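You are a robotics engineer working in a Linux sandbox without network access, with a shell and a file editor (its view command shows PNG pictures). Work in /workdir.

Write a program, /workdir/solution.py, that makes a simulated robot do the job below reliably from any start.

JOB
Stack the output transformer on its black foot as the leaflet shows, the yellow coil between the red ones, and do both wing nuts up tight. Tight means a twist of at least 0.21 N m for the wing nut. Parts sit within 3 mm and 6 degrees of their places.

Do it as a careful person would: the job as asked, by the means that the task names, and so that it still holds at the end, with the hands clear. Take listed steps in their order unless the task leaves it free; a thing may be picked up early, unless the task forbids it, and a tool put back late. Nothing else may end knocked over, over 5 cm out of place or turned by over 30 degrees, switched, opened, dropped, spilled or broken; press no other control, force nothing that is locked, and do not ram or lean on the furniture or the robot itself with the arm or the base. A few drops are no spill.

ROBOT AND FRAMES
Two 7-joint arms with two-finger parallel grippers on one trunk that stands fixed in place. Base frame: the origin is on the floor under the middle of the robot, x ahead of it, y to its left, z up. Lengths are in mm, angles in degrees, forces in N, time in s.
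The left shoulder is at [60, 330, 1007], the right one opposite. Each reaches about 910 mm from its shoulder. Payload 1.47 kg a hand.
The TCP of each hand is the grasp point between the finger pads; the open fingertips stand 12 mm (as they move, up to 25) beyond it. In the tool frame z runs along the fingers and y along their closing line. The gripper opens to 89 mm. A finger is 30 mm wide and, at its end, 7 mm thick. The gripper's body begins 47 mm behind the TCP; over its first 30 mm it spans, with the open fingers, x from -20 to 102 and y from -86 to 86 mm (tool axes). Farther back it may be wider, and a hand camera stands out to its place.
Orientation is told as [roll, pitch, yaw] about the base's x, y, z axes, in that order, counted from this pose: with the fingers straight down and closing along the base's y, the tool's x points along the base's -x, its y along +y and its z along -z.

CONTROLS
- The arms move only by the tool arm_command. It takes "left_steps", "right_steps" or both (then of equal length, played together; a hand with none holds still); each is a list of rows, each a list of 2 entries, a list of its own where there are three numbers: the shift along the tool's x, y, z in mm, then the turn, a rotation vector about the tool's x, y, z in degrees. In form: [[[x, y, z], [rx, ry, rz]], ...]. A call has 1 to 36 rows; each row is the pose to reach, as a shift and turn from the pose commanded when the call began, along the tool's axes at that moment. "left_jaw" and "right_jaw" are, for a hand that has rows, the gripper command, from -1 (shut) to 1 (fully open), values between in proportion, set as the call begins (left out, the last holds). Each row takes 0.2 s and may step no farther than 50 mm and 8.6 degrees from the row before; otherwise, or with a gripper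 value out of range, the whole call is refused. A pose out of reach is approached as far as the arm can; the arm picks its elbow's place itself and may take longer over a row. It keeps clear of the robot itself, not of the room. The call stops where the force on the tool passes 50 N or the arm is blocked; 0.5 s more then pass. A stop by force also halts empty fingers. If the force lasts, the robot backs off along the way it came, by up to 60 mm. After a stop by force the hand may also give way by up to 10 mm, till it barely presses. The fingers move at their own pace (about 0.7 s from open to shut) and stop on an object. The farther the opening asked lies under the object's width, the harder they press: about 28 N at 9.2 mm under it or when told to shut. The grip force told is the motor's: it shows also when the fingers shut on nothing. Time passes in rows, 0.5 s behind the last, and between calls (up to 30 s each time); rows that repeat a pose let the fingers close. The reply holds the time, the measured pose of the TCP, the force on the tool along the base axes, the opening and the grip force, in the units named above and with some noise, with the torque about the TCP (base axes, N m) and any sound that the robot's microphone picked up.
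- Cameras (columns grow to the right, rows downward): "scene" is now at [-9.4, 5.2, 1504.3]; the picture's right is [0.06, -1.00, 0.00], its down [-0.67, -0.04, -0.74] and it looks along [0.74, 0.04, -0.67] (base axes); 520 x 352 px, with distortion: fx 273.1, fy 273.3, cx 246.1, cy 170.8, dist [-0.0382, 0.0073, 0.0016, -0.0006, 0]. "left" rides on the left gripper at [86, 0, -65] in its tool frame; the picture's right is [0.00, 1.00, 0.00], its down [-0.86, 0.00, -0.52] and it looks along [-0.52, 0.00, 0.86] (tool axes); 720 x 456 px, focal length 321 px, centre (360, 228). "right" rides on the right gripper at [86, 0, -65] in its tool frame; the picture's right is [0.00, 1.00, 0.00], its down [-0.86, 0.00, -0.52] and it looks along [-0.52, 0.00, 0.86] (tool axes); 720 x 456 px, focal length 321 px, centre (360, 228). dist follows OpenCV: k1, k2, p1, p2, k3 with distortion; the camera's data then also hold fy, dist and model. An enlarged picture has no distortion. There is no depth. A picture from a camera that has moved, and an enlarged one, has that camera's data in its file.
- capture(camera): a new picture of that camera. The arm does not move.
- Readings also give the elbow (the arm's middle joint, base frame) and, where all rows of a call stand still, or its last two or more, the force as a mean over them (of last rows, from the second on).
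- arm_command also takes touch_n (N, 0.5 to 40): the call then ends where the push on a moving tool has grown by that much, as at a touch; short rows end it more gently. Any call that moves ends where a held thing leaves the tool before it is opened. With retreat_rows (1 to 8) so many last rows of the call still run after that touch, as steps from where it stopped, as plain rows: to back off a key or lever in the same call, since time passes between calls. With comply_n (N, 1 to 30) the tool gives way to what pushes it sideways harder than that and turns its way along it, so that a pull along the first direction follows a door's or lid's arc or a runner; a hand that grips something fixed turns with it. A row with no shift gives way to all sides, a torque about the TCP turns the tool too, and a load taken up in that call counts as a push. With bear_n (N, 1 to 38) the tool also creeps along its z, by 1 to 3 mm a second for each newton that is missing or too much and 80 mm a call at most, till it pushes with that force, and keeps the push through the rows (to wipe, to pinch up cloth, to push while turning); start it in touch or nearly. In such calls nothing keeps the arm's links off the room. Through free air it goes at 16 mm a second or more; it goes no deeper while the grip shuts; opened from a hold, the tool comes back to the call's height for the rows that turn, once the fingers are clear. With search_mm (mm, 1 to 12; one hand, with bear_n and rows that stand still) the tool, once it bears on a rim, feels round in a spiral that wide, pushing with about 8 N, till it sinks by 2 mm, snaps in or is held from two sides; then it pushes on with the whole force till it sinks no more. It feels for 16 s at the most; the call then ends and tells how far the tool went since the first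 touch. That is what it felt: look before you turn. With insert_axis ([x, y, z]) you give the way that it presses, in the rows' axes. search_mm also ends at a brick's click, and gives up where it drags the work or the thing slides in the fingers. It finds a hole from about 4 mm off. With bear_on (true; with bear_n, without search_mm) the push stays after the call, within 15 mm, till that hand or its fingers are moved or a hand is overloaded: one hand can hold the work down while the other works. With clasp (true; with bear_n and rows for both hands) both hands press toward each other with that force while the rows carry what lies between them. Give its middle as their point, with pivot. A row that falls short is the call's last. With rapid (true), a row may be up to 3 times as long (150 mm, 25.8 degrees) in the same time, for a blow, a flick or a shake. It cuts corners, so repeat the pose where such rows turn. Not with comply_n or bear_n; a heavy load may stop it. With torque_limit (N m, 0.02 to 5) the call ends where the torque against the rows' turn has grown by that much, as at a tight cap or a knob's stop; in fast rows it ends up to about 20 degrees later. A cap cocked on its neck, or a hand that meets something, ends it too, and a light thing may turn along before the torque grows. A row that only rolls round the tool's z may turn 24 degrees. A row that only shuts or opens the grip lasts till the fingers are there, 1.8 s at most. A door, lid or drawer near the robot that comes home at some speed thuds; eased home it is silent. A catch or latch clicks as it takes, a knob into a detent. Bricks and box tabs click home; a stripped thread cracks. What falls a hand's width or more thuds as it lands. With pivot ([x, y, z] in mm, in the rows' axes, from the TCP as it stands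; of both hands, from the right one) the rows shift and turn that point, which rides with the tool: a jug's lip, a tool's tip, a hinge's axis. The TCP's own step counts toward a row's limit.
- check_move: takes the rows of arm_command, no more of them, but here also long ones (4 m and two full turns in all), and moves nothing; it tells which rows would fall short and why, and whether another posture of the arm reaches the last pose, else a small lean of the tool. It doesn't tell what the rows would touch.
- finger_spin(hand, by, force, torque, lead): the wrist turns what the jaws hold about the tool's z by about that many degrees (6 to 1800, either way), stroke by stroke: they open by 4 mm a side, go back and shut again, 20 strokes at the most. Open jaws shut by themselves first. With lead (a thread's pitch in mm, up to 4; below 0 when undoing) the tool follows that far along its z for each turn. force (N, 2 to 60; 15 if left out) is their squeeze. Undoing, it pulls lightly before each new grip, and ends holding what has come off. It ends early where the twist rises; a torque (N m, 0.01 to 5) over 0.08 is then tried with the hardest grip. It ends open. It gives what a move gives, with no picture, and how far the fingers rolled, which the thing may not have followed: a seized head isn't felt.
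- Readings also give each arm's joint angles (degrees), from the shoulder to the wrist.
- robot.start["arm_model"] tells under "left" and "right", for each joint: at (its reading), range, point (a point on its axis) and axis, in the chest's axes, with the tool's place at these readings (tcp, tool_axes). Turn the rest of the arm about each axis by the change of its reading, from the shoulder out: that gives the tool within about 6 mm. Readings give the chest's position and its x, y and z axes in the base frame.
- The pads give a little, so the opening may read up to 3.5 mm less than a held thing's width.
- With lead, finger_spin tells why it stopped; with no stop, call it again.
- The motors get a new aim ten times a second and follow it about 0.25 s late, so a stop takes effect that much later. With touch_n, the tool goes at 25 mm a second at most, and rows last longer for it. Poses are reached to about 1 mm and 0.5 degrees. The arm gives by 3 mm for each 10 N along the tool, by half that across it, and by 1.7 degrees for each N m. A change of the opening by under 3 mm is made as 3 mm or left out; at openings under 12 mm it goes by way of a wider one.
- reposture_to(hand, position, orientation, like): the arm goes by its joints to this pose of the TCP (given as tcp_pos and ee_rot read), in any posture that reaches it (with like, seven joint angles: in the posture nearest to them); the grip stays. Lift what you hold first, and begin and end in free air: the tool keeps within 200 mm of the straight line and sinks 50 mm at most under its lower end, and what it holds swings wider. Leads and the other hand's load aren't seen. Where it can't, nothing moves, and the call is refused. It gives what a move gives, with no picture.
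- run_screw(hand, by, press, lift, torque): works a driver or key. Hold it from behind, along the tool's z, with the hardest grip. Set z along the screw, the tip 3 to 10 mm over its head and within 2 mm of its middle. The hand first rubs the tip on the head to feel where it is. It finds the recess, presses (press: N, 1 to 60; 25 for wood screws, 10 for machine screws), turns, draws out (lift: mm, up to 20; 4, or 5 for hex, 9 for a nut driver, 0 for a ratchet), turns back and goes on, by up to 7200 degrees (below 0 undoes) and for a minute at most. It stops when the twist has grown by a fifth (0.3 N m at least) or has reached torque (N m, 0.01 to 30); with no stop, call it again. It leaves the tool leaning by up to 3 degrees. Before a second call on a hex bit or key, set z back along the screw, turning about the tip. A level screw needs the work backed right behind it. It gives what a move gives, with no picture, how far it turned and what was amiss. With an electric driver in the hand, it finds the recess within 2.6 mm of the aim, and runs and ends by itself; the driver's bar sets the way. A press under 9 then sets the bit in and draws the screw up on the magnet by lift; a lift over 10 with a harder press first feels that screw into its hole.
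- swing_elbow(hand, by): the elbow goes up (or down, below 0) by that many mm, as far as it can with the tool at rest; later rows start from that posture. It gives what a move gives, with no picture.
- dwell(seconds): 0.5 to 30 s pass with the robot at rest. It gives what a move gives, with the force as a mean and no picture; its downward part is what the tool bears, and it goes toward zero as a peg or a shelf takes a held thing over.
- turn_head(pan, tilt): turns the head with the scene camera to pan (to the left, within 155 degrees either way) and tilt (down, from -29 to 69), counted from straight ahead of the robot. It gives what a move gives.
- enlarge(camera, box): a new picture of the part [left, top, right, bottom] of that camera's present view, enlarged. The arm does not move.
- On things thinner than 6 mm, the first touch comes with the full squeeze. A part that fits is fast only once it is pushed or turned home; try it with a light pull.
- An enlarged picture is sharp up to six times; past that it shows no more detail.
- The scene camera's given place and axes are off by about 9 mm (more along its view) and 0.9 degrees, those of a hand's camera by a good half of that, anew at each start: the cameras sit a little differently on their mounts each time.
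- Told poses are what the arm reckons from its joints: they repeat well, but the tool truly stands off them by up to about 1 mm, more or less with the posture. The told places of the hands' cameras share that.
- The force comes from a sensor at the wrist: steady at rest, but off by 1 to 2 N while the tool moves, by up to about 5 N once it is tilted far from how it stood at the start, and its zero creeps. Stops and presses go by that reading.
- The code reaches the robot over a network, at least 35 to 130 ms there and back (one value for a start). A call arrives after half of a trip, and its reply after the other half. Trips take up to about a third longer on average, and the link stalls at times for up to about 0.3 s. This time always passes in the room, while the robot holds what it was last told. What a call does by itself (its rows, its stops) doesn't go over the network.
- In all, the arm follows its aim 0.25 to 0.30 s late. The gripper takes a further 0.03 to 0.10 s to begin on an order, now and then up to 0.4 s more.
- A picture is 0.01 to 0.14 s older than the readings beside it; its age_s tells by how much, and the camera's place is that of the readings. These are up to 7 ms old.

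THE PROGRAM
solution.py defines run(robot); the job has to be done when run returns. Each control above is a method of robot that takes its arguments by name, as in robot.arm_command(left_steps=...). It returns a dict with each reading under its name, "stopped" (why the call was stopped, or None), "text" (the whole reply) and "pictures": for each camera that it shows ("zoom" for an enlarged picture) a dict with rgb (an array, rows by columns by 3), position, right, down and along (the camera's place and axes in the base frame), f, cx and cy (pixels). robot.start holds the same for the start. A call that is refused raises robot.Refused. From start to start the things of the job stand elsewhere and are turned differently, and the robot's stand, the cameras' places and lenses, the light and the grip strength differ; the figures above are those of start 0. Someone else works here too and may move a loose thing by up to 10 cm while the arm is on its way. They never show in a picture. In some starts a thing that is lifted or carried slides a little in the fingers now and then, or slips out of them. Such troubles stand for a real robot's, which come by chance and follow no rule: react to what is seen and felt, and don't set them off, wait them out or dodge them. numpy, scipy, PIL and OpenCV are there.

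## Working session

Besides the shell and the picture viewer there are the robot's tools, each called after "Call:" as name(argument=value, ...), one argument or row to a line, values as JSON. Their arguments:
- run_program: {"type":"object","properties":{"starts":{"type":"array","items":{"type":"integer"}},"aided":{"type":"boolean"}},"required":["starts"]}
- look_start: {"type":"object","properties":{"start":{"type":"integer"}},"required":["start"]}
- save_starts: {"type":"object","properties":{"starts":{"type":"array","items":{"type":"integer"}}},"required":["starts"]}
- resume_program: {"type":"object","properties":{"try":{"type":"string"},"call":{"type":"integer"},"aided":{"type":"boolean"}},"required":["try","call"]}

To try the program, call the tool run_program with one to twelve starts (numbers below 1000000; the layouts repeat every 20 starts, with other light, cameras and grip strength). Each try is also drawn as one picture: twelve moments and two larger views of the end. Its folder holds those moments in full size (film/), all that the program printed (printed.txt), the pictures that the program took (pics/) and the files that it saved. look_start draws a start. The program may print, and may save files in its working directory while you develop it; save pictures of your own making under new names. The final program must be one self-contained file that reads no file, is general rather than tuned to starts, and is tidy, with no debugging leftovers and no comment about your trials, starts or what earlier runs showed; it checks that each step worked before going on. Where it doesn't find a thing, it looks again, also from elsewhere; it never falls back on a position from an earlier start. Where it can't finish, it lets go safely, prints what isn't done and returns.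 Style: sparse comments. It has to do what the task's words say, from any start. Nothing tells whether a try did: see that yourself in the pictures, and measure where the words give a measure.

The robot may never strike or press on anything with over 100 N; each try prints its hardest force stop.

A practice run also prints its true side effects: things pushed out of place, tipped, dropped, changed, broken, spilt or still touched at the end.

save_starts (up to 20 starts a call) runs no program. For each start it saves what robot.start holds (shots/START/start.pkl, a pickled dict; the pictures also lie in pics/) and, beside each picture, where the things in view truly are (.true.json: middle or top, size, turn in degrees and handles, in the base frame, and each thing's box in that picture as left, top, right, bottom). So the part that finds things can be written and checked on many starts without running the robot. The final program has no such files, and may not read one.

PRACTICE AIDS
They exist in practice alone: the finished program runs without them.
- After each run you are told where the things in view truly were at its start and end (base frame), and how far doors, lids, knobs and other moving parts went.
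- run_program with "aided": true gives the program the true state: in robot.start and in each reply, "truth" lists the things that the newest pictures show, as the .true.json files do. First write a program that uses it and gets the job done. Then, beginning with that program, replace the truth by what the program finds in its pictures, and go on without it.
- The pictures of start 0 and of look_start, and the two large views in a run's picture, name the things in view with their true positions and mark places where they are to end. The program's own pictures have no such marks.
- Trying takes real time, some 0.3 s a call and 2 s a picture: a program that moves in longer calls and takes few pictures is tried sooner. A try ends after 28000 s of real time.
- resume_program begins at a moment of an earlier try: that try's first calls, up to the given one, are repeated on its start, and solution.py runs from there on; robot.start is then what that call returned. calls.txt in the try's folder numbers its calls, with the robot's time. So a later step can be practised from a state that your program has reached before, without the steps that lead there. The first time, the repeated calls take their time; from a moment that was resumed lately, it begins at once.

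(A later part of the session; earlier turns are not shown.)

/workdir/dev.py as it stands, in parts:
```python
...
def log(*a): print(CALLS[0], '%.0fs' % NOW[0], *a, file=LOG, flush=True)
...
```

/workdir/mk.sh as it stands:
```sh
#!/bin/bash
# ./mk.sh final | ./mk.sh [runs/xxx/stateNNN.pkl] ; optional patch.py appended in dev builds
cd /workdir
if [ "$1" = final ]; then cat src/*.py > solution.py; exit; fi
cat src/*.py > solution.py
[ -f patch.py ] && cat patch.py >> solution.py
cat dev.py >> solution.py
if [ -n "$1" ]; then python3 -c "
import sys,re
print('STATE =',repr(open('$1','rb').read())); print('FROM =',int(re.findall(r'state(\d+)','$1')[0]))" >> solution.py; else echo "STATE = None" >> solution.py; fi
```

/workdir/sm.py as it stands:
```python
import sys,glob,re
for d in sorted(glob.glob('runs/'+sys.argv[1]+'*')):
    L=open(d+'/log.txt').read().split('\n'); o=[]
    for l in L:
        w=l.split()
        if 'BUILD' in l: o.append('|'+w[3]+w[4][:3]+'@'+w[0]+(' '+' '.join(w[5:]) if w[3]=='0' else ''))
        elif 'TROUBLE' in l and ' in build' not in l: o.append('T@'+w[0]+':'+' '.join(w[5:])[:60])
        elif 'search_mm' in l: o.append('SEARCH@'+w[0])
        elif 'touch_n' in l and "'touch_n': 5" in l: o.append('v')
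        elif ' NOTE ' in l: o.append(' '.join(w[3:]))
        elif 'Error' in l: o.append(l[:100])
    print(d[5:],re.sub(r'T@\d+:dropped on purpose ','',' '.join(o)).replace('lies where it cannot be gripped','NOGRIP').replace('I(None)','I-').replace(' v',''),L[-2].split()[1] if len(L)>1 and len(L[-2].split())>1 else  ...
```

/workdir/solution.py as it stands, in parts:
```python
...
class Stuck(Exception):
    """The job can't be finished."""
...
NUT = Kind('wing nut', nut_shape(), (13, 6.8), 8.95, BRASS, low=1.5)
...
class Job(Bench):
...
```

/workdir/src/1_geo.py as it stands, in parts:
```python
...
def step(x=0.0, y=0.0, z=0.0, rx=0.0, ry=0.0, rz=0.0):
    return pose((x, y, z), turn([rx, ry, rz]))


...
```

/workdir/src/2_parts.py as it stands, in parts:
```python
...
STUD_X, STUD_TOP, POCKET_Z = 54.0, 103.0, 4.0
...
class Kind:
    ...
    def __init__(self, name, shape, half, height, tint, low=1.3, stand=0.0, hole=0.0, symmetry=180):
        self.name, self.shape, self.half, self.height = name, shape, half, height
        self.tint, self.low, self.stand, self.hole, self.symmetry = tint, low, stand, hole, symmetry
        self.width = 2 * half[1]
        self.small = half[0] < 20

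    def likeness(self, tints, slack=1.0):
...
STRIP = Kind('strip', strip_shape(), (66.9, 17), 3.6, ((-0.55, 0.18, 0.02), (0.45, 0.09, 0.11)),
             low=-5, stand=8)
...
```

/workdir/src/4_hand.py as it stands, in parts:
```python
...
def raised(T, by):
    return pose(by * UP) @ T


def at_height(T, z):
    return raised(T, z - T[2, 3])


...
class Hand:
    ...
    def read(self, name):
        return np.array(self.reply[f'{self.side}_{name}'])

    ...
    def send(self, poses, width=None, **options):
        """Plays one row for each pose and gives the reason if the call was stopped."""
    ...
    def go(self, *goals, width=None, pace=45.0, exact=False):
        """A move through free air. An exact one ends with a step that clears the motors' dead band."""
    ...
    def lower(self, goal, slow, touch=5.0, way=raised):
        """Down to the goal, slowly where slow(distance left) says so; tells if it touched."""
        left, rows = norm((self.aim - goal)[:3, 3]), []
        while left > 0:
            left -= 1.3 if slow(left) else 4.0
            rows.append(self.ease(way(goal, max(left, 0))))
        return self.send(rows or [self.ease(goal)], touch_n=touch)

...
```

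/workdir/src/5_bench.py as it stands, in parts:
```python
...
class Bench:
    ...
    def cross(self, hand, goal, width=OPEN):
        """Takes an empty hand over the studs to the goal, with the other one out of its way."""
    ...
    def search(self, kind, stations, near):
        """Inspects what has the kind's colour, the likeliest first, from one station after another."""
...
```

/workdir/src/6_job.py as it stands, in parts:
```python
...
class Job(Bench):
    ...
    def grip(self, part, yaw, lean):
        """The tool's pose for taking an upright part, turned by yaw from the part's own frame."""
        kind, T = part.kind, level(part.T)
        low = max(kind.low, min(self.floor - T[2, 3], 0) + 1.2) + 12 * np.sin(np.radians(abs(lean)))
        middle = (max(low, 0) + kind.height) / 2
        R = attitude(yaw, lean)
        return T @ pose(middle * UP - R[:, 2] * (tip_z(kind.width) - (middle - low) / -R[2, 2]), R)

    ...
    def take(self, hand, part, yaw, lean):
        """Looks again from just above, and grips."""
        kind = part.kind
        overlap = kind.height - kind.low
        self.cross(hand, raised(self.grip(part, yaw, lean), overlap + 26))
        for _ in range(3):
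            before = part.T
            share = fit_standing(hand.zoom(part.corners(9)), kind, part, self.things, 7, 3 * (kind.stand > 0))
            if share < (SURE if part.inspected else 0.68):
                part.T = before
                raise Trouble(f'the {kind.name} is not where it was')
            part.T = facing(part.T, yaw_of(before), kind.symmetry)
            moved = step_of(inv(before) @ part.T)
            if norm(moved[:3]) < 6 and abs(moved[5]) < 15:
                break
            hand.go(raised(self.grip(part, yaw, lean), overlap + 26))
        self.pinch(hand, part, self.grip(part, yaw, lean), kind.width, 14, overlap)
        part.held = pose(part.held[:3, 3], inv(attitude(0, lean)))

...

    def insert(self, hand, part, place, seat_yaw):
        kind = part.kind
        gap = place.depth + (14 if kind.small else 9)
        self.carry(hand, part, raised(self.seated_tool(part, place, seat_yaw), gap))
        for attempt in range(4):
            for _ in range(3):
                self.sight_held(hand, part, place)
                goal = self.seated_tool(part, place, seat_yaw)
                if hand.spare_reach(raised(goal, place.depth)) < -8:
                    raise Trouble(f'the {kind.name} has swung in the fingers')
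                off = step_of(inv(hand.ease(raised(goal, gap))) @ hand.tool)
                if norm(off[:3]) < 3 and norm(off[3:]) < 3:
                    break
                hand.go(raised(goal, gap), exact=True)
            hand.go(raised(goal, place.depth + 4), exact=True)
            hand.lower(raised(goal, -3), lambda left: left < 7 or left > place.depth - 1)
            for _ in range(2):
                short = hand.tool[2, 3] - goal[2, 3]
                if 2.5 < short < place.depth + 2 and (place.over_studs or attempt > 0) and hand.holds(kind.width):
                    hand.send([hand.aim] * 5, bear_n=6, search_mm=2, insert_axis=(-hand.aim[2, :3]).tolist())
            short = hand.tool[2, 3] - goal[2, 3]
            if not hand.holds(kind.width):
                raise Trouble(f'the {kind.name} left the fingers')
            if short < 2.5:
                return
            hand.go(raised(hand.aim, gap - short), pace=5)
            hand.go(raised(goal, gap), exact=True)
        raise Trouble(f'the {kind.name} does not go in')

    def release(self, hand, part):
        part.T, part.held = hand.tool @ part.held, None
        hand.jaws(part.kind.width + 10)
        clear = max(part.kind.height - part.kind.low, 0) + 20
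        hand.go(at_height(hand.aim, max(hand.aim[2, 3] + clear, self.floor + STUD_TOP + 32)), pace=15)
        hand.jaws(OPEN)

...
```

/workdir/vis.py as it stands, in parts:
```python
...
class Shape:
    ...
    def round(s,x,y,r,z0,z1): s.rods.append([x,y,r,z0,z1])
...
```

```bash
cd /workdir && awk '($1>=164 && $1<=170) || ($1>=276 && $1<=284) || ($1>=328 && $1<=376)' runs/028_start50/log.txt | grep '   > ' | sed 's/stopped in row/STOP/; s/(right hand).*//; s/right_//; s/   > r//' | cut -c1-150; for s in runs/027_* runs/028_*; do echo ${s:14} $(grep -A30 'BUILD 8' $s/log.txt | grep -m1 'seat off' | cut -d'[' -f2 | cut -c1-22) $(grep -A30 'BUILD 8' $s/log.txt | grep -m1 "touch_n': 5" | cut -d'[' -f2 | cut -c1-22); done
```

```text
165 307s  4  [696.2, -50.5, 883.7] [0.2, 0.4, -90.1] F [-0.2, -0.4, -0.3] Tz 0.0 w 34.0 
166 311s  14 {'touch_n': 5.0} [696.9, -50.4, 862.2] [0.3, 0.2, -90.2] F [0.1, -0.3, 0.5] Tz 0.0 w 34.0 STOP 14 
167 312s  1 {'jaw': -0.01} [696.8, -50.4, 862.1] [0.3, 0.2, -90.2] F [-0.1, -0.3, 0.1] Tz 0.0 w 43.7 
168 314s  4  [697.3, -50.8, 892.4] [0.3, 0.2, -90.2] F [0.0, -0.3, -0.2] Tz -0.01 w 43.7 
169 315s  1 {'jaw': 1.0} [697.2, -50.7, 892.3] [0.3, 0.2, -90.2] F [-0.3, -0.6, -0.1] Tz -0.01 w 88.8 
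276 523s  1 {'jaw': -0.1} [696.6, -104.8, 874.2] [-0.2, -0.3, 109.7] F [-0.5, -0.6, -0.2] Tz 0.0 w 40.0 
277 526s  9  [697.0, -104.4, 874.3] [0.1, 0.3, -70.2] F [-0.5, -0.9, -0.3] Tz 0.0 w 40.0 
278 527s  1 {'jaw': -1.0} [696.6, -104.5, 874.1] [0.0, 0.2, -70.5] F [-1.1, -1.3, -0.1] Tz -0.02 w 12.9 
279 529s  8 {'torque_limit': 0.15} [696.9, -105.3, 873.7] [0.1, -0.1, 109.6] F [-1.1, -2.2, -0.3] Tz 0.03 w 12.9 
280 530s  1 {'jaw': -0.1} [696.9, -104.9, 873.8] [0.1, -0.1, 109.5] F [-0.1, -1.1, 0.0] Tz -0.01 w 40.0 
281 533s  9  [696.6, -104.4, 874.1] [0.0, 0.2, -70.1] F [-0.2, -0.7, -0.1] Tz -0.01 w 40.0 
282 534s  1 {'jaw': -1.0} [696.6, -104.4, 874.0] [0.0, 0.2, -70.2] F [-0.4, -0.9, 0.0] Tz 0.01 w 12.9 
283 536s  8 {'torque_limit': 0.15} [696.8, -105.4, 873.6] [-0.1, -0.2, 116.6] F [-0.1, -1.1, -0.2] Tz -0.14 w 12.9 STOP 8 
284 538s  1 {'jaw': -0.1} [696.8, -105.4, 873.6] [-0.1, -0.2, 117.1] F [-0.4, -1.2, -0.2] Tz 0.0 w 40.0 
328 612s  1 {'jaw': -0.1} [695.6, 2.5, 874.0] [-2.5, 0.0, 117.5] F [0.2, -0.8, -0.1] Tz 0.01 w 40.0 
329 614s  9  [696.4, 2.4, 874.1] [2.7, 0.1, -62.3] F [-0.1, -0.9, -0.4] Tz 0.0 w 40.0 
330 616s  1 {'jaw': -1.0} [695.2, 3.1, 873.3] [2.5, 0.2, -62.3] F [0.8, 0.9, -0.3] Tz -0.01 w 13.3 
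331 618s  8 {'torque_limit': 0.15} [695.8, 2.5, 872.8] [-2.3, 0.0, 117.7] F [1.8, -1.1, -0.2] Tz 0.0 w 13.3 
332 619s  1 {'jaw': -0.1} [695.6, 3.6, 872.8] [-2.3, -0.1, 117.7] F [0.0, -1.0, -0.3] Tz 0.0 w 40.0 
333 622s  9  [695.9, 2.8, 873.8] [2.6, 0.3, -62.0] F [0.0, -1.0, 0.5] Tz 0.0 w 40.0 
334 623s  1 {'jaw': -1.0} [695.8, 2.5, 872.9] [2.4, 0.3, -62.4] F [0.9, -1.8, -0.2] Tz 0.03 w 13.3 
335 624s  8 {'torque_limit': 0.15} [695.6, 2.7, 872.9] [0.7, 2.5, -133.2] F [-0.1, -0.8, -0.2] Tz -0.05 w 13.7 STOP 5 
336 625s  1 {'jaw': -0.1} [695.6, 2.7, 872.9] [0.7, 2.5, -133.2] F [0.1, -0.8, -0.2] Tz 0.0 w 39.6 
337 626s  2  [695.1, 3.0, 910.7] [1.0, 3.6, -133.2] F [0.1, -1.0, -0.8] Tz 0.01 w 39.6 
338 629s  11 {'jaw': 1.0} [696.4, -105.2, 905.3] [0.0, 0.0, -63.4] F [0.2, -0.9, -0.2] Tz 0.0 w 88.8 
340 631s  5 {'jaw': -0.1} [696.5, -105.0, 892.0] [0.0, -0.1, -44.5] F [0.2, -1.0, -0.3] Tz 0.0 w 40.3 
341 633s  5 {'touch_n': 6} [696.3, -104.8, 873.9] [0.0, -0.1, -44.5] F [0.4, -0.9, -0.4] Tz 0.0 w 40.3 
342 634s  1 {'jaw': -1.0} [696.2, -104.8, 873.6] [-0.1, -0.1, -44.5] F [0.1, -0.9, -0.3] Tz 0.0 w 13.7 
343 636s  35 {'torque_limit': 0.25} [696.2, -105.1, 873.6] [0.0, -0.1, -70.7] F [0.3, -0.3, -0.1] Tz -0.17 w 12.9 STOP 8 
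344 637s  2  [696.2, -105.1, 873.6] [0.1, 0.0, -71.1] F [-0.2, -1.2, 0.2] Tz 0.1 w 12.9 
345 638s  2  [696.2, -105.1, 873.6] [0.1, -0.1, -72.4] F [0.3, -1.4, -0.2] Tz 0.17 w 13.3 
346 639s  2  [696.2, -105.1, 873.6] [0.0, 0.0, -73.3] F [0.1, -1.7, -0.1] Tz 0.22 w 13.3 
347 640s  2  [696.2, -105.2, 873.6] [0.0, 0.0, -74.5] F [0.3, -1.0, 0.0] Tz 0.23 w 13.3 
348 641s  2  [696.2, -105.1, 873.6] [-0.1, 0.0, -75.7] F [0.1, -1.1, 0.2] Tz 0.22 w 13.3 
349 642s  2  [696.2, -105.2, 873.6] [-0.1, 0.0, -76.8] F [-0.4, -1.5, 0.2] Tz 0.24 w 13.3 
350 643s  2  [696.1, -105.2, 873.5] [-0.1, 0.0, -78.0] F [0.2, -1.3, -0.4] Tz 0.26 w 13.3 
351 644s  2  [696.1, -105.2, 873.5] [-0.1, -0.1, -79.4] F [0.3, -1.5, -0.1] Tz 0.28 w 13.3 
352 645s  2  [696.1, -105.2, 873.5] [-0.1, 0.0, -80.5] F [0.6, -0.5, -0.4] Tz 0.26 w 13.3 
353 646s  2  [696.1, -105.2, 873.5] [-0.2, -0.1, -81.6] F [0.8, -1.5, -0.5] Tz 0.24 w 13.3 
354 647s  2  [696.0, -105.2, 873.5] [-0.2, 0.0, -82.7] F [0.0, -0.8, -0.2] Tz 0.29 w 13.3 
355 648s  2  [696.0, -105.2, 873.5] [-0.2, 0.0, -84.1] F [0.2, -1.6, 0.0] Tz 0.35 w 13.3 
356 649s  2  [696.0, -105.2, 873.5] [-0.2, 0.0, -85.2] F [-0.2, -0.9, -0.2] Tz 0.4 w 13.3 
357 649s  1  [696.0, -105.3, 873.5] [-0.2, 0.0, -83.9] F [0.4, -0.9, -0.1] Tz -0.1 w 12.9 
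358 650s  1 {'jaw': -0.1} [696.0, -105.3, 873.5] [-0.2, 0.0, -83.9] F [0.3, -1.1, -0.4] Tz 0.0 w 40.0 
359 652s  2  [696.6, -105.2, 910.9] [-0.1, 0.0, -83.9] F [0.3, -1.2, -0.5] Tz -0.01 w 40.0 
360 654s  9 {'jaw': 1.0} [694.8, 2.0, 905.4] [1.3, 3.5, -132.9] F [0.2, -1.1, -0.5] Tz 0.0 w 88.4 
362 656s  3 {'jaw': -0.1} [695.4, 2.4, 892.2] [1.2, 3.0, -128.2] F [0.2, -1.6, -0.4] Tz 0.01 w 40.0 
363 657s  5 {'touch_n': 6} [695.7, 3.1, 874.2] [1.1, 2.3, -128.3] F [0.2, -1.2, -0.5] Tz 0.01 w 40.0 
364 658s  1 {'jaw': -1.0} [695.7, 3.0, 874.0] [1.1, 2.3, -128.3] F [0.2, -1.4, -0.3] Tz 0.0 w 13.7 
365 660s  35 {'torque_limit': 0.25} [695.6, 3.0, 873.9] [0.3, 2.4, -148.7] F [-0.1, -1.3, -0.3] Tz -0.18 w 12.9 STOP 7 
366 661s  2  [695.7, 3.0, 873.9] [0.2, 2.4, -149.5] F [0.7, -1.0, -0.3] Tz 0.09 w 12.9 
367 662s  2  [695.7, 3.0, 873.9] [0.1, 2.4, -150.6] F [0.6, -0.9, -0.4] Tz 0.22 w 13.3 
368 663s  2  [695.7, 3.0, 873.9] [0.1, 2.4, -151.4] F [0.8, -1.1, -0.2] Tz 0.33 w 13.3 
369 664s  2  [695.7, 3.0, 873.9] [0.0, 2.4, -152.7] F [0.1, -1.4, -0.1] Tz 0.34 w 13.3 
370 665s  2  [695.7, 3.0, 873.9] [0.0, 2.4, -153.8] F [1.0, -0.9, -0.2] Tz 0.28 w 13.3 
371 666s  2  [695.7, 3.0, 873.9] [0.0, 2.4, -155.2] F [0.5, -1.4, 0.0] Tz 0.34 w 13.3 
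372 667s  2  [695.7, 3.0, 873.9] [-0.1, 2.4, -156.2] F [0.6, -0.7, -0.4] Tz 0.34 w 13.7 
373 668s  2  [695.7, 3.0, 873.9] [-0.1, 2.4, -157.5] F [0.7, -1.0, -0.3] Tz 0.38 w 13.7 
374 669s  1  [695.7, 3.0, 873.9] [-0.1, 2.3, -156.3] F [0.1, -0.8, -0.3] Tz -0.11 w 12.9 
375 670s  1 {'jaw': -0.1} [695.7, 2.9, 873.9] [-0.1, 2.3, -156.3] F [0.2, -1.3, -0.4] Tz 0.0 w 40.0 
376 671s  2  [695.4, 1.9, 911.1] [-0.1, 4.0, -156.3] F [0.5, -1.1, -0.9] Tz 0.01 w 40.0 
33 0.18 -0.07 0.92 694.8, -51.3, 860.6]
34 0.14 -0.24 0.2 695.7, -49.9, 862.0]
35 -0.3 -0.3 1.24 696.3, -50.6, 862.3]
36 -0.35 -0.49 0.15 697.0, -50.1, 861.7]
37 -0.04 0.16 0.88 695.8, -51.5, 861.9]
38 0.39 0.09 0.8 695.9, -51.9, 859.8]
39 0.04 -0.54 1.04 696.7, -52.2, 860.7]
40 -0.04 -0.12 0.83 695.6, -50.9, 859.7]
41 0.25 0.07 0.76 696.3, -51.3, 862.3]
42 -0.22 -0.78 0.3 695.8, -49.8, 859.9]
43 0.11 -0.4 1.01 696.3, -50.6, 861.8]
44 0.49 0.09 0.7 695.8, -50.8, 860.0]
45 0.45 -0.67 0.9 703.0, -51.7, 860.1]
46 -0.09 -0.35 0.4 695.6, -49.8, 860.9]
47 0.22 -0.34 0.23 696.3, -51.0, 862.0]
48 0.38 -0.41 0.73 696.1, -50.7, 861.0]
49 0.35 -0.3 0.78 696.9, -50.0, 861.5]
50 0.91 -0.12 1.28 696.9, -50.4, 862.2]
```

```bash
cd /workdir && python3 -c "
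import cv2,numpy as np
a=[cv2.imread('runs/028_start50/z%03d.png'%n) for n in (170,339,361,378)]
cv2.imwrite('pics/m.png',np.vstack([np.hstack(a[:2]),np.hstack(a[2:])]))"
```

```text
(no output)
```

View /workdir/pics/m.png

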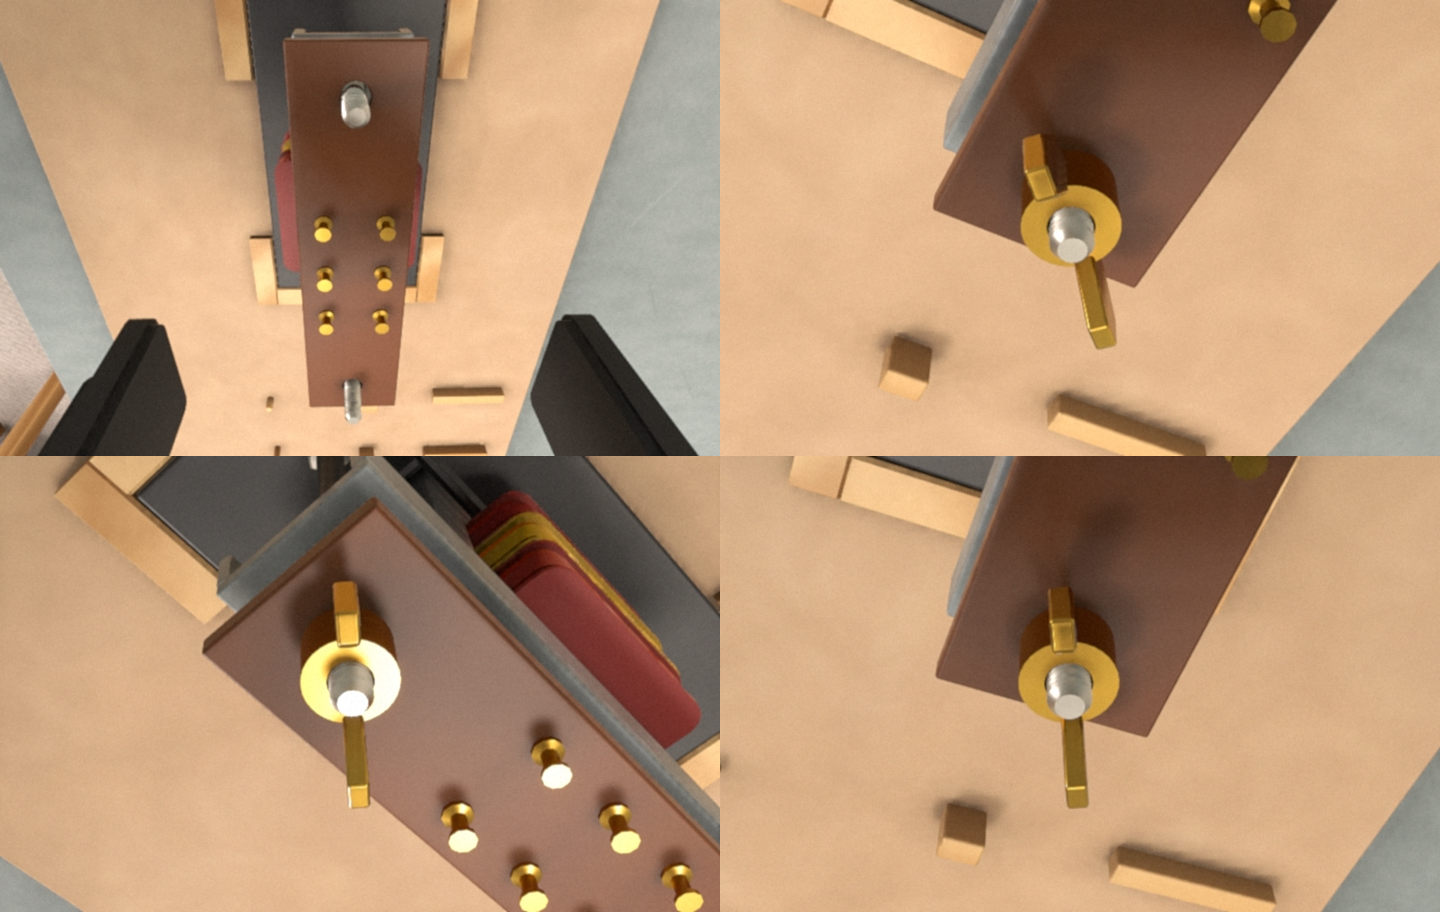

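```bash
cd /workdir && python3 - <<'E'
import re
p='src/6_job.py'; s=open(p).read()
s=s.replace("""        gap = place.depth + (14 if kind.small else 9)
""","""        gap = place.depth + np.clip(kind.overlap + 5, 14, 24)
""")
s=s.replace("""            if short < 2.5:
                return
            hand.go(raised(hand.aim, gap - short), pace=5)""","""            if short < 2.5:
                return self.rub_home(hand) if kind is STRIP else None
            hand.go(raised(hand.aim, gap - short), pace=5)""")
s=s.replace("""    def insert(self, hand, part, place, seat_yaw):
""","""    def rub_home(self, hand):
        \"\"\"Small circles under a light push, so that no hole's rim stays on a stud's shoulder.\"\"\"
        circles = [step(1.4 * np.cos(a), 1.4 * np.sin(a)) @ hand.aim for a in np.arange(16) * np.pi / 4]
        hand.send([hand.aim] * 3 + circles + [hand.aim] * 2, bear_n=4)

    def insert(self, hand, part, place, seat_yaw):
""")
s=s.replace("""        kind = part.kind
        overlap = kind.height - kind.low
        self.cross(hand, raised(self.grip(part, yaw, lean), overlap + 26))""","""        kind = part.kind
        self.cross(hand, raised(self.grip(part, yaw, lean), kind.overlap + 26))""")
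s=s.replace("lean), overlap + 26))","lean), kind.overlap + 26))").replace("kind.width, 14, overlap)","kind.width, 14, kind.overlap)")
s=s.replace("""        clear = max(part.kind.height - part.kind.low, 0) + 20
        hand.go(at_height(hand.aim, max(hand.aim[2, 3] + clear, self.floor + STUD_TOP + 32)), pace=15)
""","""        clear = max(hand.aim[2, 3] + part.kind.overlap + 20, self.floor + STUD_TOP + 32)
        hand.go(at_height(hand.aim, clear), pace=15)
""")
open(p,'w').write(s)
p='src/2_parts.py'; s=open(p).read()
s=s.replace("""        self.width = 2 * half[1]
        self.small = half[0] < 20
""","""        self.width, self.overlap, self.small = 2 * half[1], height - low, half[0] < 20
""")
open(p,'w').write(s)
E
grep -n overlap src/6_job.py | head -20
cat > turns.py <<'E'
import sys,glob,re,numpy as np
for d in sorted(glob.glob('runs/'+sys.argv[1]+'*')):
    L=open(d+'/log.txt').read().split('BUILD 11')[-1].split('\n'); tot={0:0,1:0}; prev=None; z={}; foot=None
    for l in L:
        m=re.search(r'fit wing nut \[(\S+) (\S+) (\S+) y(\S+)',l)
        if m: z[int(float(m[2])<-50)]=(float(m[3]),round(float(m[4])%180))
        m=re.search(r'> r \d+ (\{.*?\})? *\[(.*?)\] \[(.*?)\].* w (\S+)',l)
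        if not m: continue
        y=float(m[2].split(',')[1]); yaw=float(m[3].split(',')[2]); w=float(m[4])
        if prev is not None and w<17: tot[int(y<-50)]+=(prev-yaw+90)%360-90
        prev=yaw
    print(d[5:],'%.0f %.0f'%(tot[0],tot[1]),z)
E
python3 turns.py 027; python3 turns.py 028; ls runs/028_start50/state*
```

```text
54:    def pinch(self, hand, part, take, across, room, overlap):
59:        blocked = touched and norm((hand.tool - take)[:3, 3]) > max(overlap - 3, 2)
74:        self.cross(hand, raised(self.grip(part, yaw, lean), kind.overlap + 26))
85:            hand.go(raised(self.grip(part, yaw, lean), kind.overlap + 26))
86:        self.pinch(hand, part, self.grip(part, yaw, lean), kind.width, 14, kind.overlap)
107:        """Cost, tool's pose, width and overlap of each grip that fits the part."""
121:                    overlap = tip_z(across) - max(Q[abs(Q[:, 0]) < 12, 2].min(initial=99) for Q in sides)
122:                    if overlap < 2:
127:                        yield cost - 3 * min(overlap, 10), take, across, overlap
188:        for cost, take, across, overlap in self.any_grips(part):
190:                options += [(cost + more + abs(hand.roll(take)) / 30, take, put, across, overlap)
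193:        for _, take, put, across, overlap in sorted(options, key=lambda o: o[0]):
195:                yield take, put, across, overlap
203:        for take, put, across, overlap in self.moves(hand, part):
210:                self.pinch(hand, part, take, across, 9, overlap)
254:        gap = place.depth + np.clip(kind.overlap + 5, 14, 24)
284:        clear = max(hand.aim[2, 3] + part.kind.overlap + 20, self.floor + STUD_TOP + 32)
027_start33 2308 2306 {1: (845.0, 145), 0: (845.6, 159)}
027_start34 2273 2309 {1: (845.7, 129), 0: (846.5, 171)}
027_start35 2288 2326 {1: (844.9, 134), 0: (845.9, 172)}
027_start36 2307 2334 {1: (844.2, 123), 0: (845.3, 161)}
027_start37 2299 2333 {1: (845.0, 133), 0: (846.6, 169)}
027_start38 2309 2295 {1: (843.7, 148), 0: (845.1, 157)}
028_start39 2307 2294 {1: (844.2, 147), 0: (845.9, 159)}
028_start40 2309 2288 {1: (844.0, 148), 0: (845.3, 158)}
028_start41 2284 2332 {1: (844.4, 132), 0: (845.9, 172)}
028_start42 2313 2301 {1: (843.9, 148), 0: (844.9, 158)}
028_start43 2310 2302 {1: (844.8, 149), 0: (846.3, 157)}
028_start44 2274 2306 {1: (843.7, 130), 0: (845.3, 171)}
028_start45 2330 2319 {1: (843.3, 133), 0: (845.1, 157)}
028_start46 2283 2331 {1: (844.7, 130), 0: (846.1, 172)}
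028_start47 2286 2326 {1: (844.9, 125), 0: (846.4, 171)}
028_start48 2282 2314 {1: (843.8, 133), 0: (844.6, 171)}
028_start49 2307 2325 {1: (845.7, 146), 0: (846.8, 158)}
028_start50 1994 1957 {1: (846.2, 115), 0: (847.0, 52)}
runs/028_start50/state022.pkl
runs/028_start50/state041.pkl
runs/028_start50/state055.pkl
runs/028_start50/state069.pkl
runs/028_start50/state085.pkl
runs/028_start50/state099.pkl
runs/028_start50/state120.pkl
runs/028_start50/state134.pkl
runs/028_start50/state156.pkl
runs/028_start50/state170.pkl
runs/028_start50/state185.pkl
runs/028_start50/state237.pkl
```

```bash
cd /workdir && cat > patch.py <<'E'


def _stop(self): raise Stuck('skip')
_b = Job.build
def _build(self, place, lost=None):
    if place.kind is NUT: raise Stuck('skip')
    return _b(self, place, lost)
Job.build = _build
E
./mk.sh runs/028_start50/state156.pkl; ls -la solution.py; sed -n 150,158p runs/028_start50/calls.txt
```

```text
-rw-r--r-- 1 agent agent 11429191 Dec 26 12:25 solution.py
150 281.4 s enlarge
151 283.1 s arm_command
152 287.1 s arm_command
153 288.1 s arm_command
154 289.5 s arm_command
155 290.9 s arm_command
156 290.9 s enlarge
157 294.0 s arm_command
158 294.0 s enlarge
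```

Call:
resume_program(
  try="028_start50",
  call=156,
)

```text
start 50: the program ran to its end; ended at 324 s after 17 calls; force stops 0; side effects: none; picture: runs/029_start50/film.png
truly, at the start (base frame, mm): three-legged iron core middle [756.0, 170.0, 782.0], turned -90.0 degrees; red coil middle [706.0, 305.0, 763.0], turned -90.0 degrees; yellow coil middle [788.0, 305.0, 763.0], turned -90.0 degrees; red coil middle [624.0, 305.0, 763.0], turned -90.0 degrees; iron bar middle [656.0, 170.0, 771.0], turned -90.0 degrees; steel clamp channel middle [711.0, -260.0, 768.0], turned -90.0 degrees; terminal strip middle [781.0, -260.0, 770.0], turned -90.0 degrees; white collar middle [641.0, -230.0, 764.0], turned -90.0 degrees; white collar middle [641.0, -290.0, 764.0], turned -90.0 degrees; wing nut middle [691.0, -410.0, 766.0], turned -20.0 degrees; wing nut middle [771.0, -410.0, 766.0], turned 10.0 degrees; transformer foot middle [696.0, -50.0, 808.0], turned -90.0 degrees; transformer board middle [686.0, -50.0, 758.0], turned -90.0 degrees
truly, at the end (base frame, mm): three-legged iron core middle [696.0, -51.0, 786.0], turned -90.0 degrees; red coil middle [696.0, -51.0, 804.0], turned -90.0 degrees; yellow coil middle [696.0, -51.0, 792.0], turned -89.0 degrees; red coil middle [695.0, -51.0, 780.0], turned -90.0 degrees; iron bar middle [696.0, -50.0, 818.0], turned -90.0 degrees; steel clamp channel middle [696.0, -50.0, 821.0], turned -90.0 degrees; terminal strip middle [697.0, -50.0, 847.0], turned -90.0 degrees; white collar middle [696.0, 4.0, 834.0], turned -60.0 degrees; white collar middle [696.0, -104.0, 834.0], turned -86.0 degrees; wing nut middle [691.0, -410.0, 766.0], turned -20.0 degrees; teal t-shirt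 middle [684.0, 491.0, 789.0], its own corners (two of the hem, then the upper outer ends) [[692.0, 398.0, 748.0], [665.0, 502.0, 747.0], [813.0, 411.0, 757.0], [624.0, 422.0, 746.0]], the middle of its top edge [716.0, 602.0, 750.0], 12% lying open; folded teal t-shirt middle [707.0, -633.0, 774.0], turned -89.0 degrees; folded teal t-shirt middle [713.0, -628.0, 754.0], turned -91.0 degrees; transformer foot middle [696.0, -50.0, 808.0], turned -90.0 degrees; transformer board middle [686.0, -50.0, 758.0], turned -90.0 degrees
Stopped: skip. Not done: wing nut, wing nut, tightening the wing nuts
```

```bash
cd /workdir && awk '$1>=162' runs/029_start50/log.txt | sed 's/stopped in row/STOP/; s/(right hand).*//; s/right_//; s/   > r//' | cut -c1-250; grep -A18 'BUILD 8' runs/028_start50/log.txt | tail -11 | cut -c1-130
```

```text
162 300s  4  [780.6, -261.7, 791.5] [1.9, 0.2, -89.7] F [-0.3, -0.2, -0.4] Tz 0.0 w 34.0 
163 306s  25  [696.0, -51.7, 895.0] [0.1, 0.2, -90.0] F [-0.2, -0.4, -0.2] Tz -0.01 w 34.0 
164 306s      fit strip [696.8 -51.0 875.1 y-90.3 t0.2] 0.56 z164
164 306s      fit strip [696.8 -50.8 874.8 y-90.2 t0.3] 0.61 z164
164 306s      fit foot [697.6 -50.8 757.4 y89.8 t0.0] 0.60 z164
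164 306s   held [ -0.2    0.14 -19.42  -0.15  -0.11  -0.34]
165 307s  4  [696.3, -50.6, 883.8] [0.0, 0.2, -90.0] F [0.0, -0.2, -0.2] Tz 0.0 w 34.0 
166 311s  14 {'touch_n': 5.0} [696.8, -51.8, 861.8] [0.2, 0.2, -90.1] F [-0.1, -0.1, 0.8] Tz 0.0 w 34.0 STOP 14 
167 316s  21 {'bear_n': 4} [696.7, -51.5, 861.7] [0.4, 0.2, -90.0] F [0.3, -0.4, 3.1] Tz 0.0 w 34.0 
168 317s  1 {'jaw': -0.01} [696.7, -51.4, 859.1] [0.2, 0.1, -89.9] F [-0.2, -0.3, -0.3] Tz 0.0 w 43.7 
169 318s  4  [697.3, -51.2, 890.3] [0.3, 0.1, -89.9] F [-0.4, -0.3, -0.4] Tz 0.0 w 43.7 
170 319s  1 {'jaw': 1.0} [697.2, -51.1, 890.1] [0.3, 0.1, -89.9] F [-0.4, -0.2, -0.1] Tz 0.0 w 88.8 
171 319s      fit strip [698.0 -50.3 842.1 y-90.0 t0.0] 0.84 z171
171 319s      fit foot [697.6 -50.7 757.4 y89.9 t0.0] 0.90 z171
171 319s   seat off [   0.42   -0.39    0.78    0.02   -0.   -179.93]
171 319s BUILD 9 wing nut 
172 321s  3  [696.7, -51.0, 914.7] [0.3, 0.1, -89.9] F [-0.1, -0.2, 0.0] Tz 0.0 w 88.8 
173 324s  9 {'jaw': 1.0} [567.7, -368.6, 987.1] [0.0, -0.2, -150.9] F [-0.1, -0.2, -0.2] Tz -0.01 w 88.8 
162 300s    > r 4  [780.5, -261.3, 790.8] [1.4, 0.1, -90.1] F [0.0, -0.3, -0.4] Tz 0.0 w 34.0 
163 306s    > r 25  [696.3, -50.9, 890.0] [0.0, 0.4, -90.2] F [-0.1, -0.4, -0.1] Tz 0.0 w 34.0 
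164 306s      fit strip [697.1 -50.7 870.1 y-90.2 t0.3] 0.65 z164
164 306s      fit strip [697.1 -50.3 870.1 y-90.1 t0.1] 0.66 z164
164 306s      fit foot [697.6 -50.8 757.4 y89.8 t0.0] 0.60 z164
164 306s   held [  0.46   0.07 -19.62  -0.21  -0.22  -0.05]
165 307s    > r 4  [696.2, -50.5, 883.7] [0.2, 0.4, -90.1] F [-0.2, -0.4, -0.3] Tz 0.0 w 34.0 
166 311s    > r 14 {'touch_n': 5.0} [696.9, -50.4, 862.2] [0.3, 0.2, -90.2] F [0.1, -0.3, 0.5] Tz 0.0 w 34.0 stopped in row 14 (ri
167 312s    > r 1 {'right_jaw': -0.01} [696.8, -50.4, 862.1] [0.3, 0.2, -90.2] F [-0.1, -0.3, 0.1] Tz 0.0 w 43.7 
168 314s    > r 4  [697.3, -50.8, 892.4] [0.3, 0.2, -90.2] F [0.0, -0.3, -0.2] Tz -0.01 w 43.7 
169 315s    > r 1 {'right_jaw': 1.0} [697.2, -50.7, 892.3] [0.3, 0.2, -90.2] F [-0.3, -0.6, -0.1] Tz -0.01 w 88.8 
```

```bash
cd /workdir && cat >> patch.py <<'E'
_rub = Job.rub_home
def _exp(self, hand):
    base = hand.tool
    for dx, dy, rz in ((0,0,0),(1.3,0,0),(-1.3,0,0),(0,1.3,0),(0,-1.3,0),(1,1,0),(-1,-1,0),(0,0,1.3),(0,0,-1.3),(0,1.8,0),(1.8,0,0),(0,-1.8,0),(-1.8,0,0),(0.8,0,0.8),(0,0,0)):
        hand.go(raised(hand.aim, 9), pace=4)
        g = step(dx, dy) @ base @ step(rz=rz)
        hand.go(raised(g, 6), exact=True)
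        hand.lower(raised(g, -4), lambda left: True)
        hand.send([hand.aim] * 5, bear_n=4)
        a, fa = hand.tool, hand.read('contact_force')
        _rub(self, hand)
        b, fb = hand.tool, hand.read('contact_force')
        log('EXP', (dx, dy, rz), (a - base)[:3, 3], fa, (b - base)[:3, 3], fb)
Job.rub_home = _exp
E
./mk.sh runs/028_start50/state156.pkl
```

```text
(no output)
```

Call:
resume_program(
  try="028_start50",
  call=156,
)

```text
start 50: the program ran to its end; ended at 487 s after 91 calls; force stops 0; side effects: none; picture: runs/030_start50/film.png
truly, at the start (base frame, mm): three-legged iron core middle [756.0, 170.0, 782.0], turned -90.0 degrees; red coil middle [706.0, 305.0, 763.0], turned -90.0 degrees; yellow coil middle [788.0, 305.0, 763.0], turned -90.0 degrees; red coil middle [624.0, 305.0, 763.0], turned -90.0 degrees; iron bar middle [656.0, 170.0, 771.0], turned -90.0 degrees; steel clamp channel middle [711.0, -260.0, 768.0], turned -90.0 degrees; terminal strip middle [781.0, -260.0, 770.0], turned -90.0 degrees; white collar middle [641.0, -230.0, 764.0], turned -90.0 degrees; white collar middle [641.0, -290.0, 764.0], turned -90.0 degrees; wing nut middle [691.0, -410.0, 766.0], turned -20.0 degrees; wing nut middle [771.0, -410.0, 766.0], turned 10.0 degrees; transformer foot middle [696.0, -50.0, 808.0], turned -90.0 degrees; transformer board middle [686.0, -50.0, 758.0], turned -90.0 degrees
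truly, at the end (base frame, mm): three-legged iron core middle [696.0, -51.0, 786.0], turned -90.0 degrees; red coil middle [696.0, -51.0, 804.0], turned -90.0 degrees; yellow coil middle [697.0, -51.0, 792.0], turned -89.0 degrees; red coil middle [696.0, -51.0, 780.0], turned -90.0 degrees; steel clamp channel middle [696.0, -50.0, 821.0], turned -90.0 degrees; terminal strip middle [697.0, -50.0, 847.0], turned -90.0 degrees; white collar middle [697.0, 4.0, 834.0], turned -60.0 degrees; wing nut middle [691.0, -410.0, 766.0], turned -20.0 degrees; teal t-shirt middle [684.0, 491.0, 789.0], its own corners (two of the hem, then the upper outer ends) [[692.0, 398.0, 748.0], [665.0, 502.0, 747.0], [813.0, 411.0, 757.0], [624.0, 422.0, 746.0]], the middle of its top edge [716.0, 602.0, 750.0], 12% lying open; folded teal t-shirt middle [707.0, -633.0, 774.0], turned -89.0 degrees; folded teal t-shirt middle [713.0, -628.0, 754.0], turned -91.0 degrees; transformer foot middle [697.0, -50.0, 808.0], turned -90.0 degrees; transformer board middle [686.0, -50.0, 758.0], turned -90.0 degrees
Stopped: skip. Not done: wing nut, wing nut, tightening the wing nuts
```

```bash
cd /workdir && grep 'EXP\|TROUBLE\|seat off' runs/030_start50/log.txt | cut -c1-160
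```

```text
171 323s EXP (0, 0, 0) [0.3 0.2 0.3] [-0.7 -0.4  3.1] [ 0.2 -0.1  0.1] [-1.7 -1.3  4.5]
176 334s EXP (1.3, 0, 0) [0.6 0.5 0.2] [-5.2 -0.4  4.3] [0.9 0.1 0.2] [-5.4 -1.   3.9]
181 345s EXP (-1.3, 0, 0) [-0.3  0.   0.1] [-1.3 -0.7  4.1] [-0.6  0.5  0.1] [ 0.2 -0.5  4.1]
186 356s EXP (0, 1.3, 0) [0.2 0.9 0.4] [-0.2 -3.3  3.3] [0.  1.  0.4] [-1.6 -2.2  3.9]
191 368s EXP (0, -1.3, 0) [ 0.1 -0.6  0.4] [-1.4 -0.8  4. ] [-0.1 -0.6  0.1] [0.7 0.8 2.7]
196 379s EXP (1, 1, 0) [0.9 0.9 0. ] [-2.  -1.1  3.9] [1.  0.8 0. ] [-0.7 -0.9  2.9]
201 390s EXP (-1, -1, 0) [-0.4 -0.8  0.3] [-1.4 -0.6  4.5] [-0.4 -0.6 -0.1] [-0.9  0.2  5. ]
206 401s EXP (0, 0, 1.3) [0.2 0.4 0.4] [-1.2 -1.4  4.7] [0.1 0.  0.3] [-1.3 -1.3  4.8]
211 412s EXP (0, 0, -1.3) [-0.1  0.1  0.5] [-0.9 -1.4  3.2] [-0.2  0.4  0.4] [ 0.4 -1.2  4.2]
216 423s EXP (0, 1.8, 0) [-0.2  1.3  0.4] [-0.1 -3.6  3.3] [-0.2  1.5  0.4] [-2.3 -4.5  4.2]
221 434s EXP (1.8, 0, 0) [1.3 0.6 0.3] [-4.6 -0.2  3.1] [ 1.2 -0.2  0.2] [-5.2 -1.6  4.2]
226 446s EXP (0, -1.8, 0) [ 1.2 -0.6  0.5] [0.  2.8 3.3] [ 1.2 -0.8  0.5] [-0.4  2.8  3.4]
231 456s EXP (-1.8, 0, 0) [-0.9 -0.8  0.3] [1.7 1.  3.5] [-1.  -0.9  0.3] [1.4 0.2 3.8]
236 468s EXP (0.8, 0, 0.8) [0.3 0.6 0. ] [-2.  -1.6  4. ] [ 0.1 -0.1 -0.2] [-2.1 -1.8  4.5]
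241 479s EXP (0, 0, 0) [ 0.7  0.8 -0.1] [-1.9 -1.5  4.1] [ 0.6  0.5 -0.1] [-1.1 -1.4  4.2]
245 483s   seat off [   0.41   -0.25    0.69   -0.06    0.   -179.91]
```

```bash
cd /workdir && for s in runs/027_* runs/028_*; do echo ${s:14} $(grep 'seat off' $s/log.txt | cut -d'[' -f2 | awk '{printf "%5.2f ",$3}'); done; rm patch.py; ./mk.sh runs/028_start50/state156.pkl
```

```text
33 -0.04 -0.00 0.00 -0.00 0.19 0.57 0.09 0.13 0.92 0.48 0.20
34 -0.13 -0.00 0.00 -0.00 0.17 0.54 0.26 0.19 0.29 0.39 -0.02
35 0.38 0.00 0.00 -0.00 0.05 1.62 0.16 0.27 1.24 0.32 0.04
36 0.59 0.00 0.00 -0.00 0.58 0.36 0.29 0.10 0.15 0.40 0.14
37 0.16 0.00 0.00 0.00 0.32 1.36 0.39 0.38 0.88 0.52 0.23
38 0.05 -0.00 0.00 -0.00 0.12 0.73 0.06 0.13 0.83 0.27 0.05
39 0.31 -0.00 0.00 -0.00 0.21 0.86 0.33 0.24 1.04 0.42 0.08
40 -0.20 0.00 0.00 -0.00 -0.04 0.18 0.21 0.20 0.83 0.43 0.30
41 -0.08 -0.00 -0.00 -0.00 0.14 1.35 0.41 0.39 0.76 0.51 0.16
42 -0.24 0.00 0.00 -0.00 -0.08 0.51 0.24 0.28 0.39 0.46 0.27
43 0.08 0.00 0.00 0.00 0.59 1.03 0.31 0.25 1.01 0.43 0.08
44 0.12 0.00 0.00 0.00 -0.05 1.10 0.19 0.19 0.73 0.33 -0.00
45 0.11 -0.00 0.00 -0.00 -0.19 0.85 0.33 0.26 0.97 0.46 0.14
46 -0.25 -0.00 0.00 -0.00 -0.08 1.04 0.30 0.36 0.43 0.30 0.12
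47 0.19 0.00 0.00 0.00 0.46 0.60 0.09 0.03 0.23 0.39 0.22
48 0.37 0.00 0.00 0.00 0.14 0.82 0.23 0.27 0.73 0.50 0.33
49 0.15 -0.00 0.00 0.00 0.31 0.84 0.36 0.30 0.78 0.46 0.02
50 0.18 -0.00 -0.00 -0.00 0.91 1.06 0.28 0.26 1.28 0.36 0.03
```

Call:
resume_program(
  try="028_start50",
  call=156,
)

```text
start 50: the program ran to its end; ended at 809 s after 312 calls; force stops 0; side effects: none; picture: runs/031_start50/film.png
truly, at the start (base frame, mm): three-legged iron core middle [756.0, 170.0, 782.0], turned -90.0 degrees; red coil middle [706.0, 305.0, 763.0], turned -90.0 degrees; yellow coil middle [788.0, 305.0, 763.0], turned -90.0 degrees; red coil middle [624.0, 305.0, 763.0], turned -90.0 degrees; iron bar middle [656.0, 170.0, 771.0], turned -90.0 degrees; steel clamp channel middle [711.0, -260.0, 768.0], turned -90.0 degrees; terminal strip middle [781.0, -260.0, 770.0], turned -90.0 degrees; white collar middle [641.0, -230.0, 764.0], turned -90.0 degrees; white collar middle [641.0, -290.0, 764.0], turned -90.0 degrees; wing nut middle [691.0, -410.0, 766.0], turned -20.0 degrees; wing nut middle [771.0, -410.0, 766.0], turned 10.0 degrees; transformer foot middle [696.0, -50.0, 808.0], turned -90.0 degrees; transformer board middle [686.0, -50.0, 758.0], turned -90.0 degrees
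truly, at the end (base frame, mm): three-legged iron core middle [695.0, -51.0, 786.0], turned -90.0 degrees; red coil middle [695.0, -52.0, 804.0], turned -90.0 degrees; yellow coil middle [696.0, -52.0, 792.0], turned -90.0 degrees; red coil middle [695.0, -52.0, 780.0], turned -90.0 degrees; steel clamp channel middle [696.0, -51.0, 821.0], turned -90.0 degrees; terminal strip middle [696.0, -51.0, 846.0], turned -90.0 degrees; white collar middle [696.0, 3.0, 834.0], turned -60.0 degrees; wing nut middle [696.0, 3.0, 854.0], turned -39.0 degrees; teal t-shirt middle [684.0, 491.0, 789.0], its own corners (two of the hem, then the upper outer ends) [[692.0, 398.0, 748.0], [665.0, 502.0, 747.0], [813.0, 411.0, 757.0], [624.0, 422.0, 746.0]], the middle of its top edge [716.0, 602.0, 750.0], 12% lying open; folded teal t-shirt middle [707.0, -633.0, 774.0], turned -89.0 degrees; folded teal t-shirt middle [713.0, -628.0, 754.0], turned -91.0 degrees; transformer foot middle [696.0, -51.0, 808.0], turned -90.0 degrees; transformer board middle [686.0, -50.0, 758.0], turned -90.0 degrees
```

```bash
cd /workdir && python3 sm.py 031; python3 turns.py 031
```

```text
031_start50 |8str@156 |9win@171 |10win@186 I- I- I(0.91,0) |11up@221 R R t t t t t T t T T T 809s
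031_start50 2334 2340 {1: (844.9, 150), 0: (845.9, 144)}
```

```bash
cd /workdir && cat > solution.py <<'E'
import numpy as np
def run(robot):
    Z=[[0,0,0],[0,0,0]]
    def p(t,r): print(t,r['right_tcp_pos'],r['right_ee_rot'],r['right_contact_force'])
    p('start',robot.start)
    p('bear',robot.arm_command(right_steps=[Z]*5,bear_n=4))
    C=[[[1.4*np.cos(a),1.4*np.sin(a),0],[0,0,0]] for a in np.arange(16)*np.pi/4]
    p('rub',robot.arm_command(right_steps=[Z]*3+C+[Z]*2,bear_n=4))
    p('rub',robot.arm_command(right_steps=[Z]*3+C+[Z]*2,bear_n=4))
E
```

```text
(no output)
```

Call:
resume_program(
  try="028_start50",
  call=166,
)

```text
start 50: the program ran to its end; ended at 322 s after 3 calls; force stops 0; side effects: ot strip is still touched; picture: runs/032_start50/film.png
truly, at the start (base frame, mm): three-legged iron core middle [756.0, 170.0, 782.0], turned -90.0 degrees; red coil middle [706.0, 305.0, 763.0], turned -90.0 degrees; yellow coil middle [788.0, 305.0, 763.0], turned -90.0 degrees; red coil middle [624.0, 305.0, 763.0], turned -90.0 degrees; iron bar middle [656.0, 170.0, 771.0], turned -90.0 degrees; steel clamp channel middle [711.0, -260.0, 768.0], turned -90.0 degrees; terminal strip middle [781.0, -260.0, 770.0], turned -90.0 degrees; white collar middle [641.0, -230.0, 764.0], turned -90.0 degrees; white collar middle [641.0, -290.0, 764.0], turned -90.0 degrees; wing nut middle [691.0, -410.0, 766.0], turned -20.0 degrees; wing nut middle [771.0, -410.0, 766.0], turned 10.0 degrees; transformer foot middle [696.0, -50.0, 808.0], turned -90.0 degrees; transformer board middle [686.0, -50.0, 758.0], turned -90.0 degrees
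truly, at the end (base frame, mm): three-legged iron core middle [696.0, -51.0, 786.0], turned -90.0 degrees; red coil middle [696.0, -51.0, 804.0], turned -90.0 degrees; yellow coil middle [696.0, -51.0, 792.0], turned -89.0 degrees; red coil middle [695.0, -51.0, 780.0], turned -90.0 degrees; steel clamp channel middle [696.0, -50.0, 821.0], turned -90.0 degrees; terminal strip middle [697.0, -50.0, 847.0], turned -90.0 degrees; white collar middle [696.0, 3.0, 835.0], turned -60.0 degrees; transformer foot middle [696.0, -50.0, 808.0], turned -90.0 degrees; transformer board middle [686.0, -50.0, 758.0], turned -90.0 degrees; teal t-shirt middle [684.0, 491.0, 789.0], its own corners (two of the hem, then the upper outer ends) [[692.0, 398.0, 748.0], [665.0, 502.0, 747.0], [813.0, 411.0, 757.0], [624.0, 422.0, 746.0]], the middle of its top edge [716.0, 602.0, 750.0], 12% lying open; leaflet middle [1057.0, 22.0, 878.0], turned -84.0 degrees
start [696.8, -50.4, 862.1] [0.3, 0.2, -90.2] [0.1, -0.3, 0.5]
bear [697.0, -50.4, 862.0] [0.4, 0.2, -90.3] [-1.4, -0.8, 4.1]
rub [696.9, -50.9, 861.6] [0.5, 0.2, -90.2] [-1.6, -0.6, 4.3]
rub [697.2, -50.9, 861.6] [0.4, 0.1, -90.3] [-1.1, -1.4, 3.5]
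```

```bash
cd /workdir && ./mk.sh
```

```text
(no output)
```

```bash
cd /workdir && cat > solution.py <<'E'
import numpy as np
def run(robot):
    Z=[[0,0,0],[0,0,0]]
    def p(t,r):
        print(t,r['right_tcp_pos'],[{k:v for k,v in x.items() if k not in ('box','size','handles')} for x in robot.capture(camera='right')['truth'] if any(n in str(x) for n in ('strip','foot'))])
    p('start',robot.start)
    C=[[[1.4*np.cos(a),1.4*np.sin(a),0],[0,0,0]] for a in np.arange(16)*np.pi/4]
    p('rub',robot.arm_command(right_steps=[Z]*3+C+[Z]*2,bear_n=4))
    p('open',robot.arm_command(right_steps=[Z],right_jaw=0))
E
```

```text
(no output)
```

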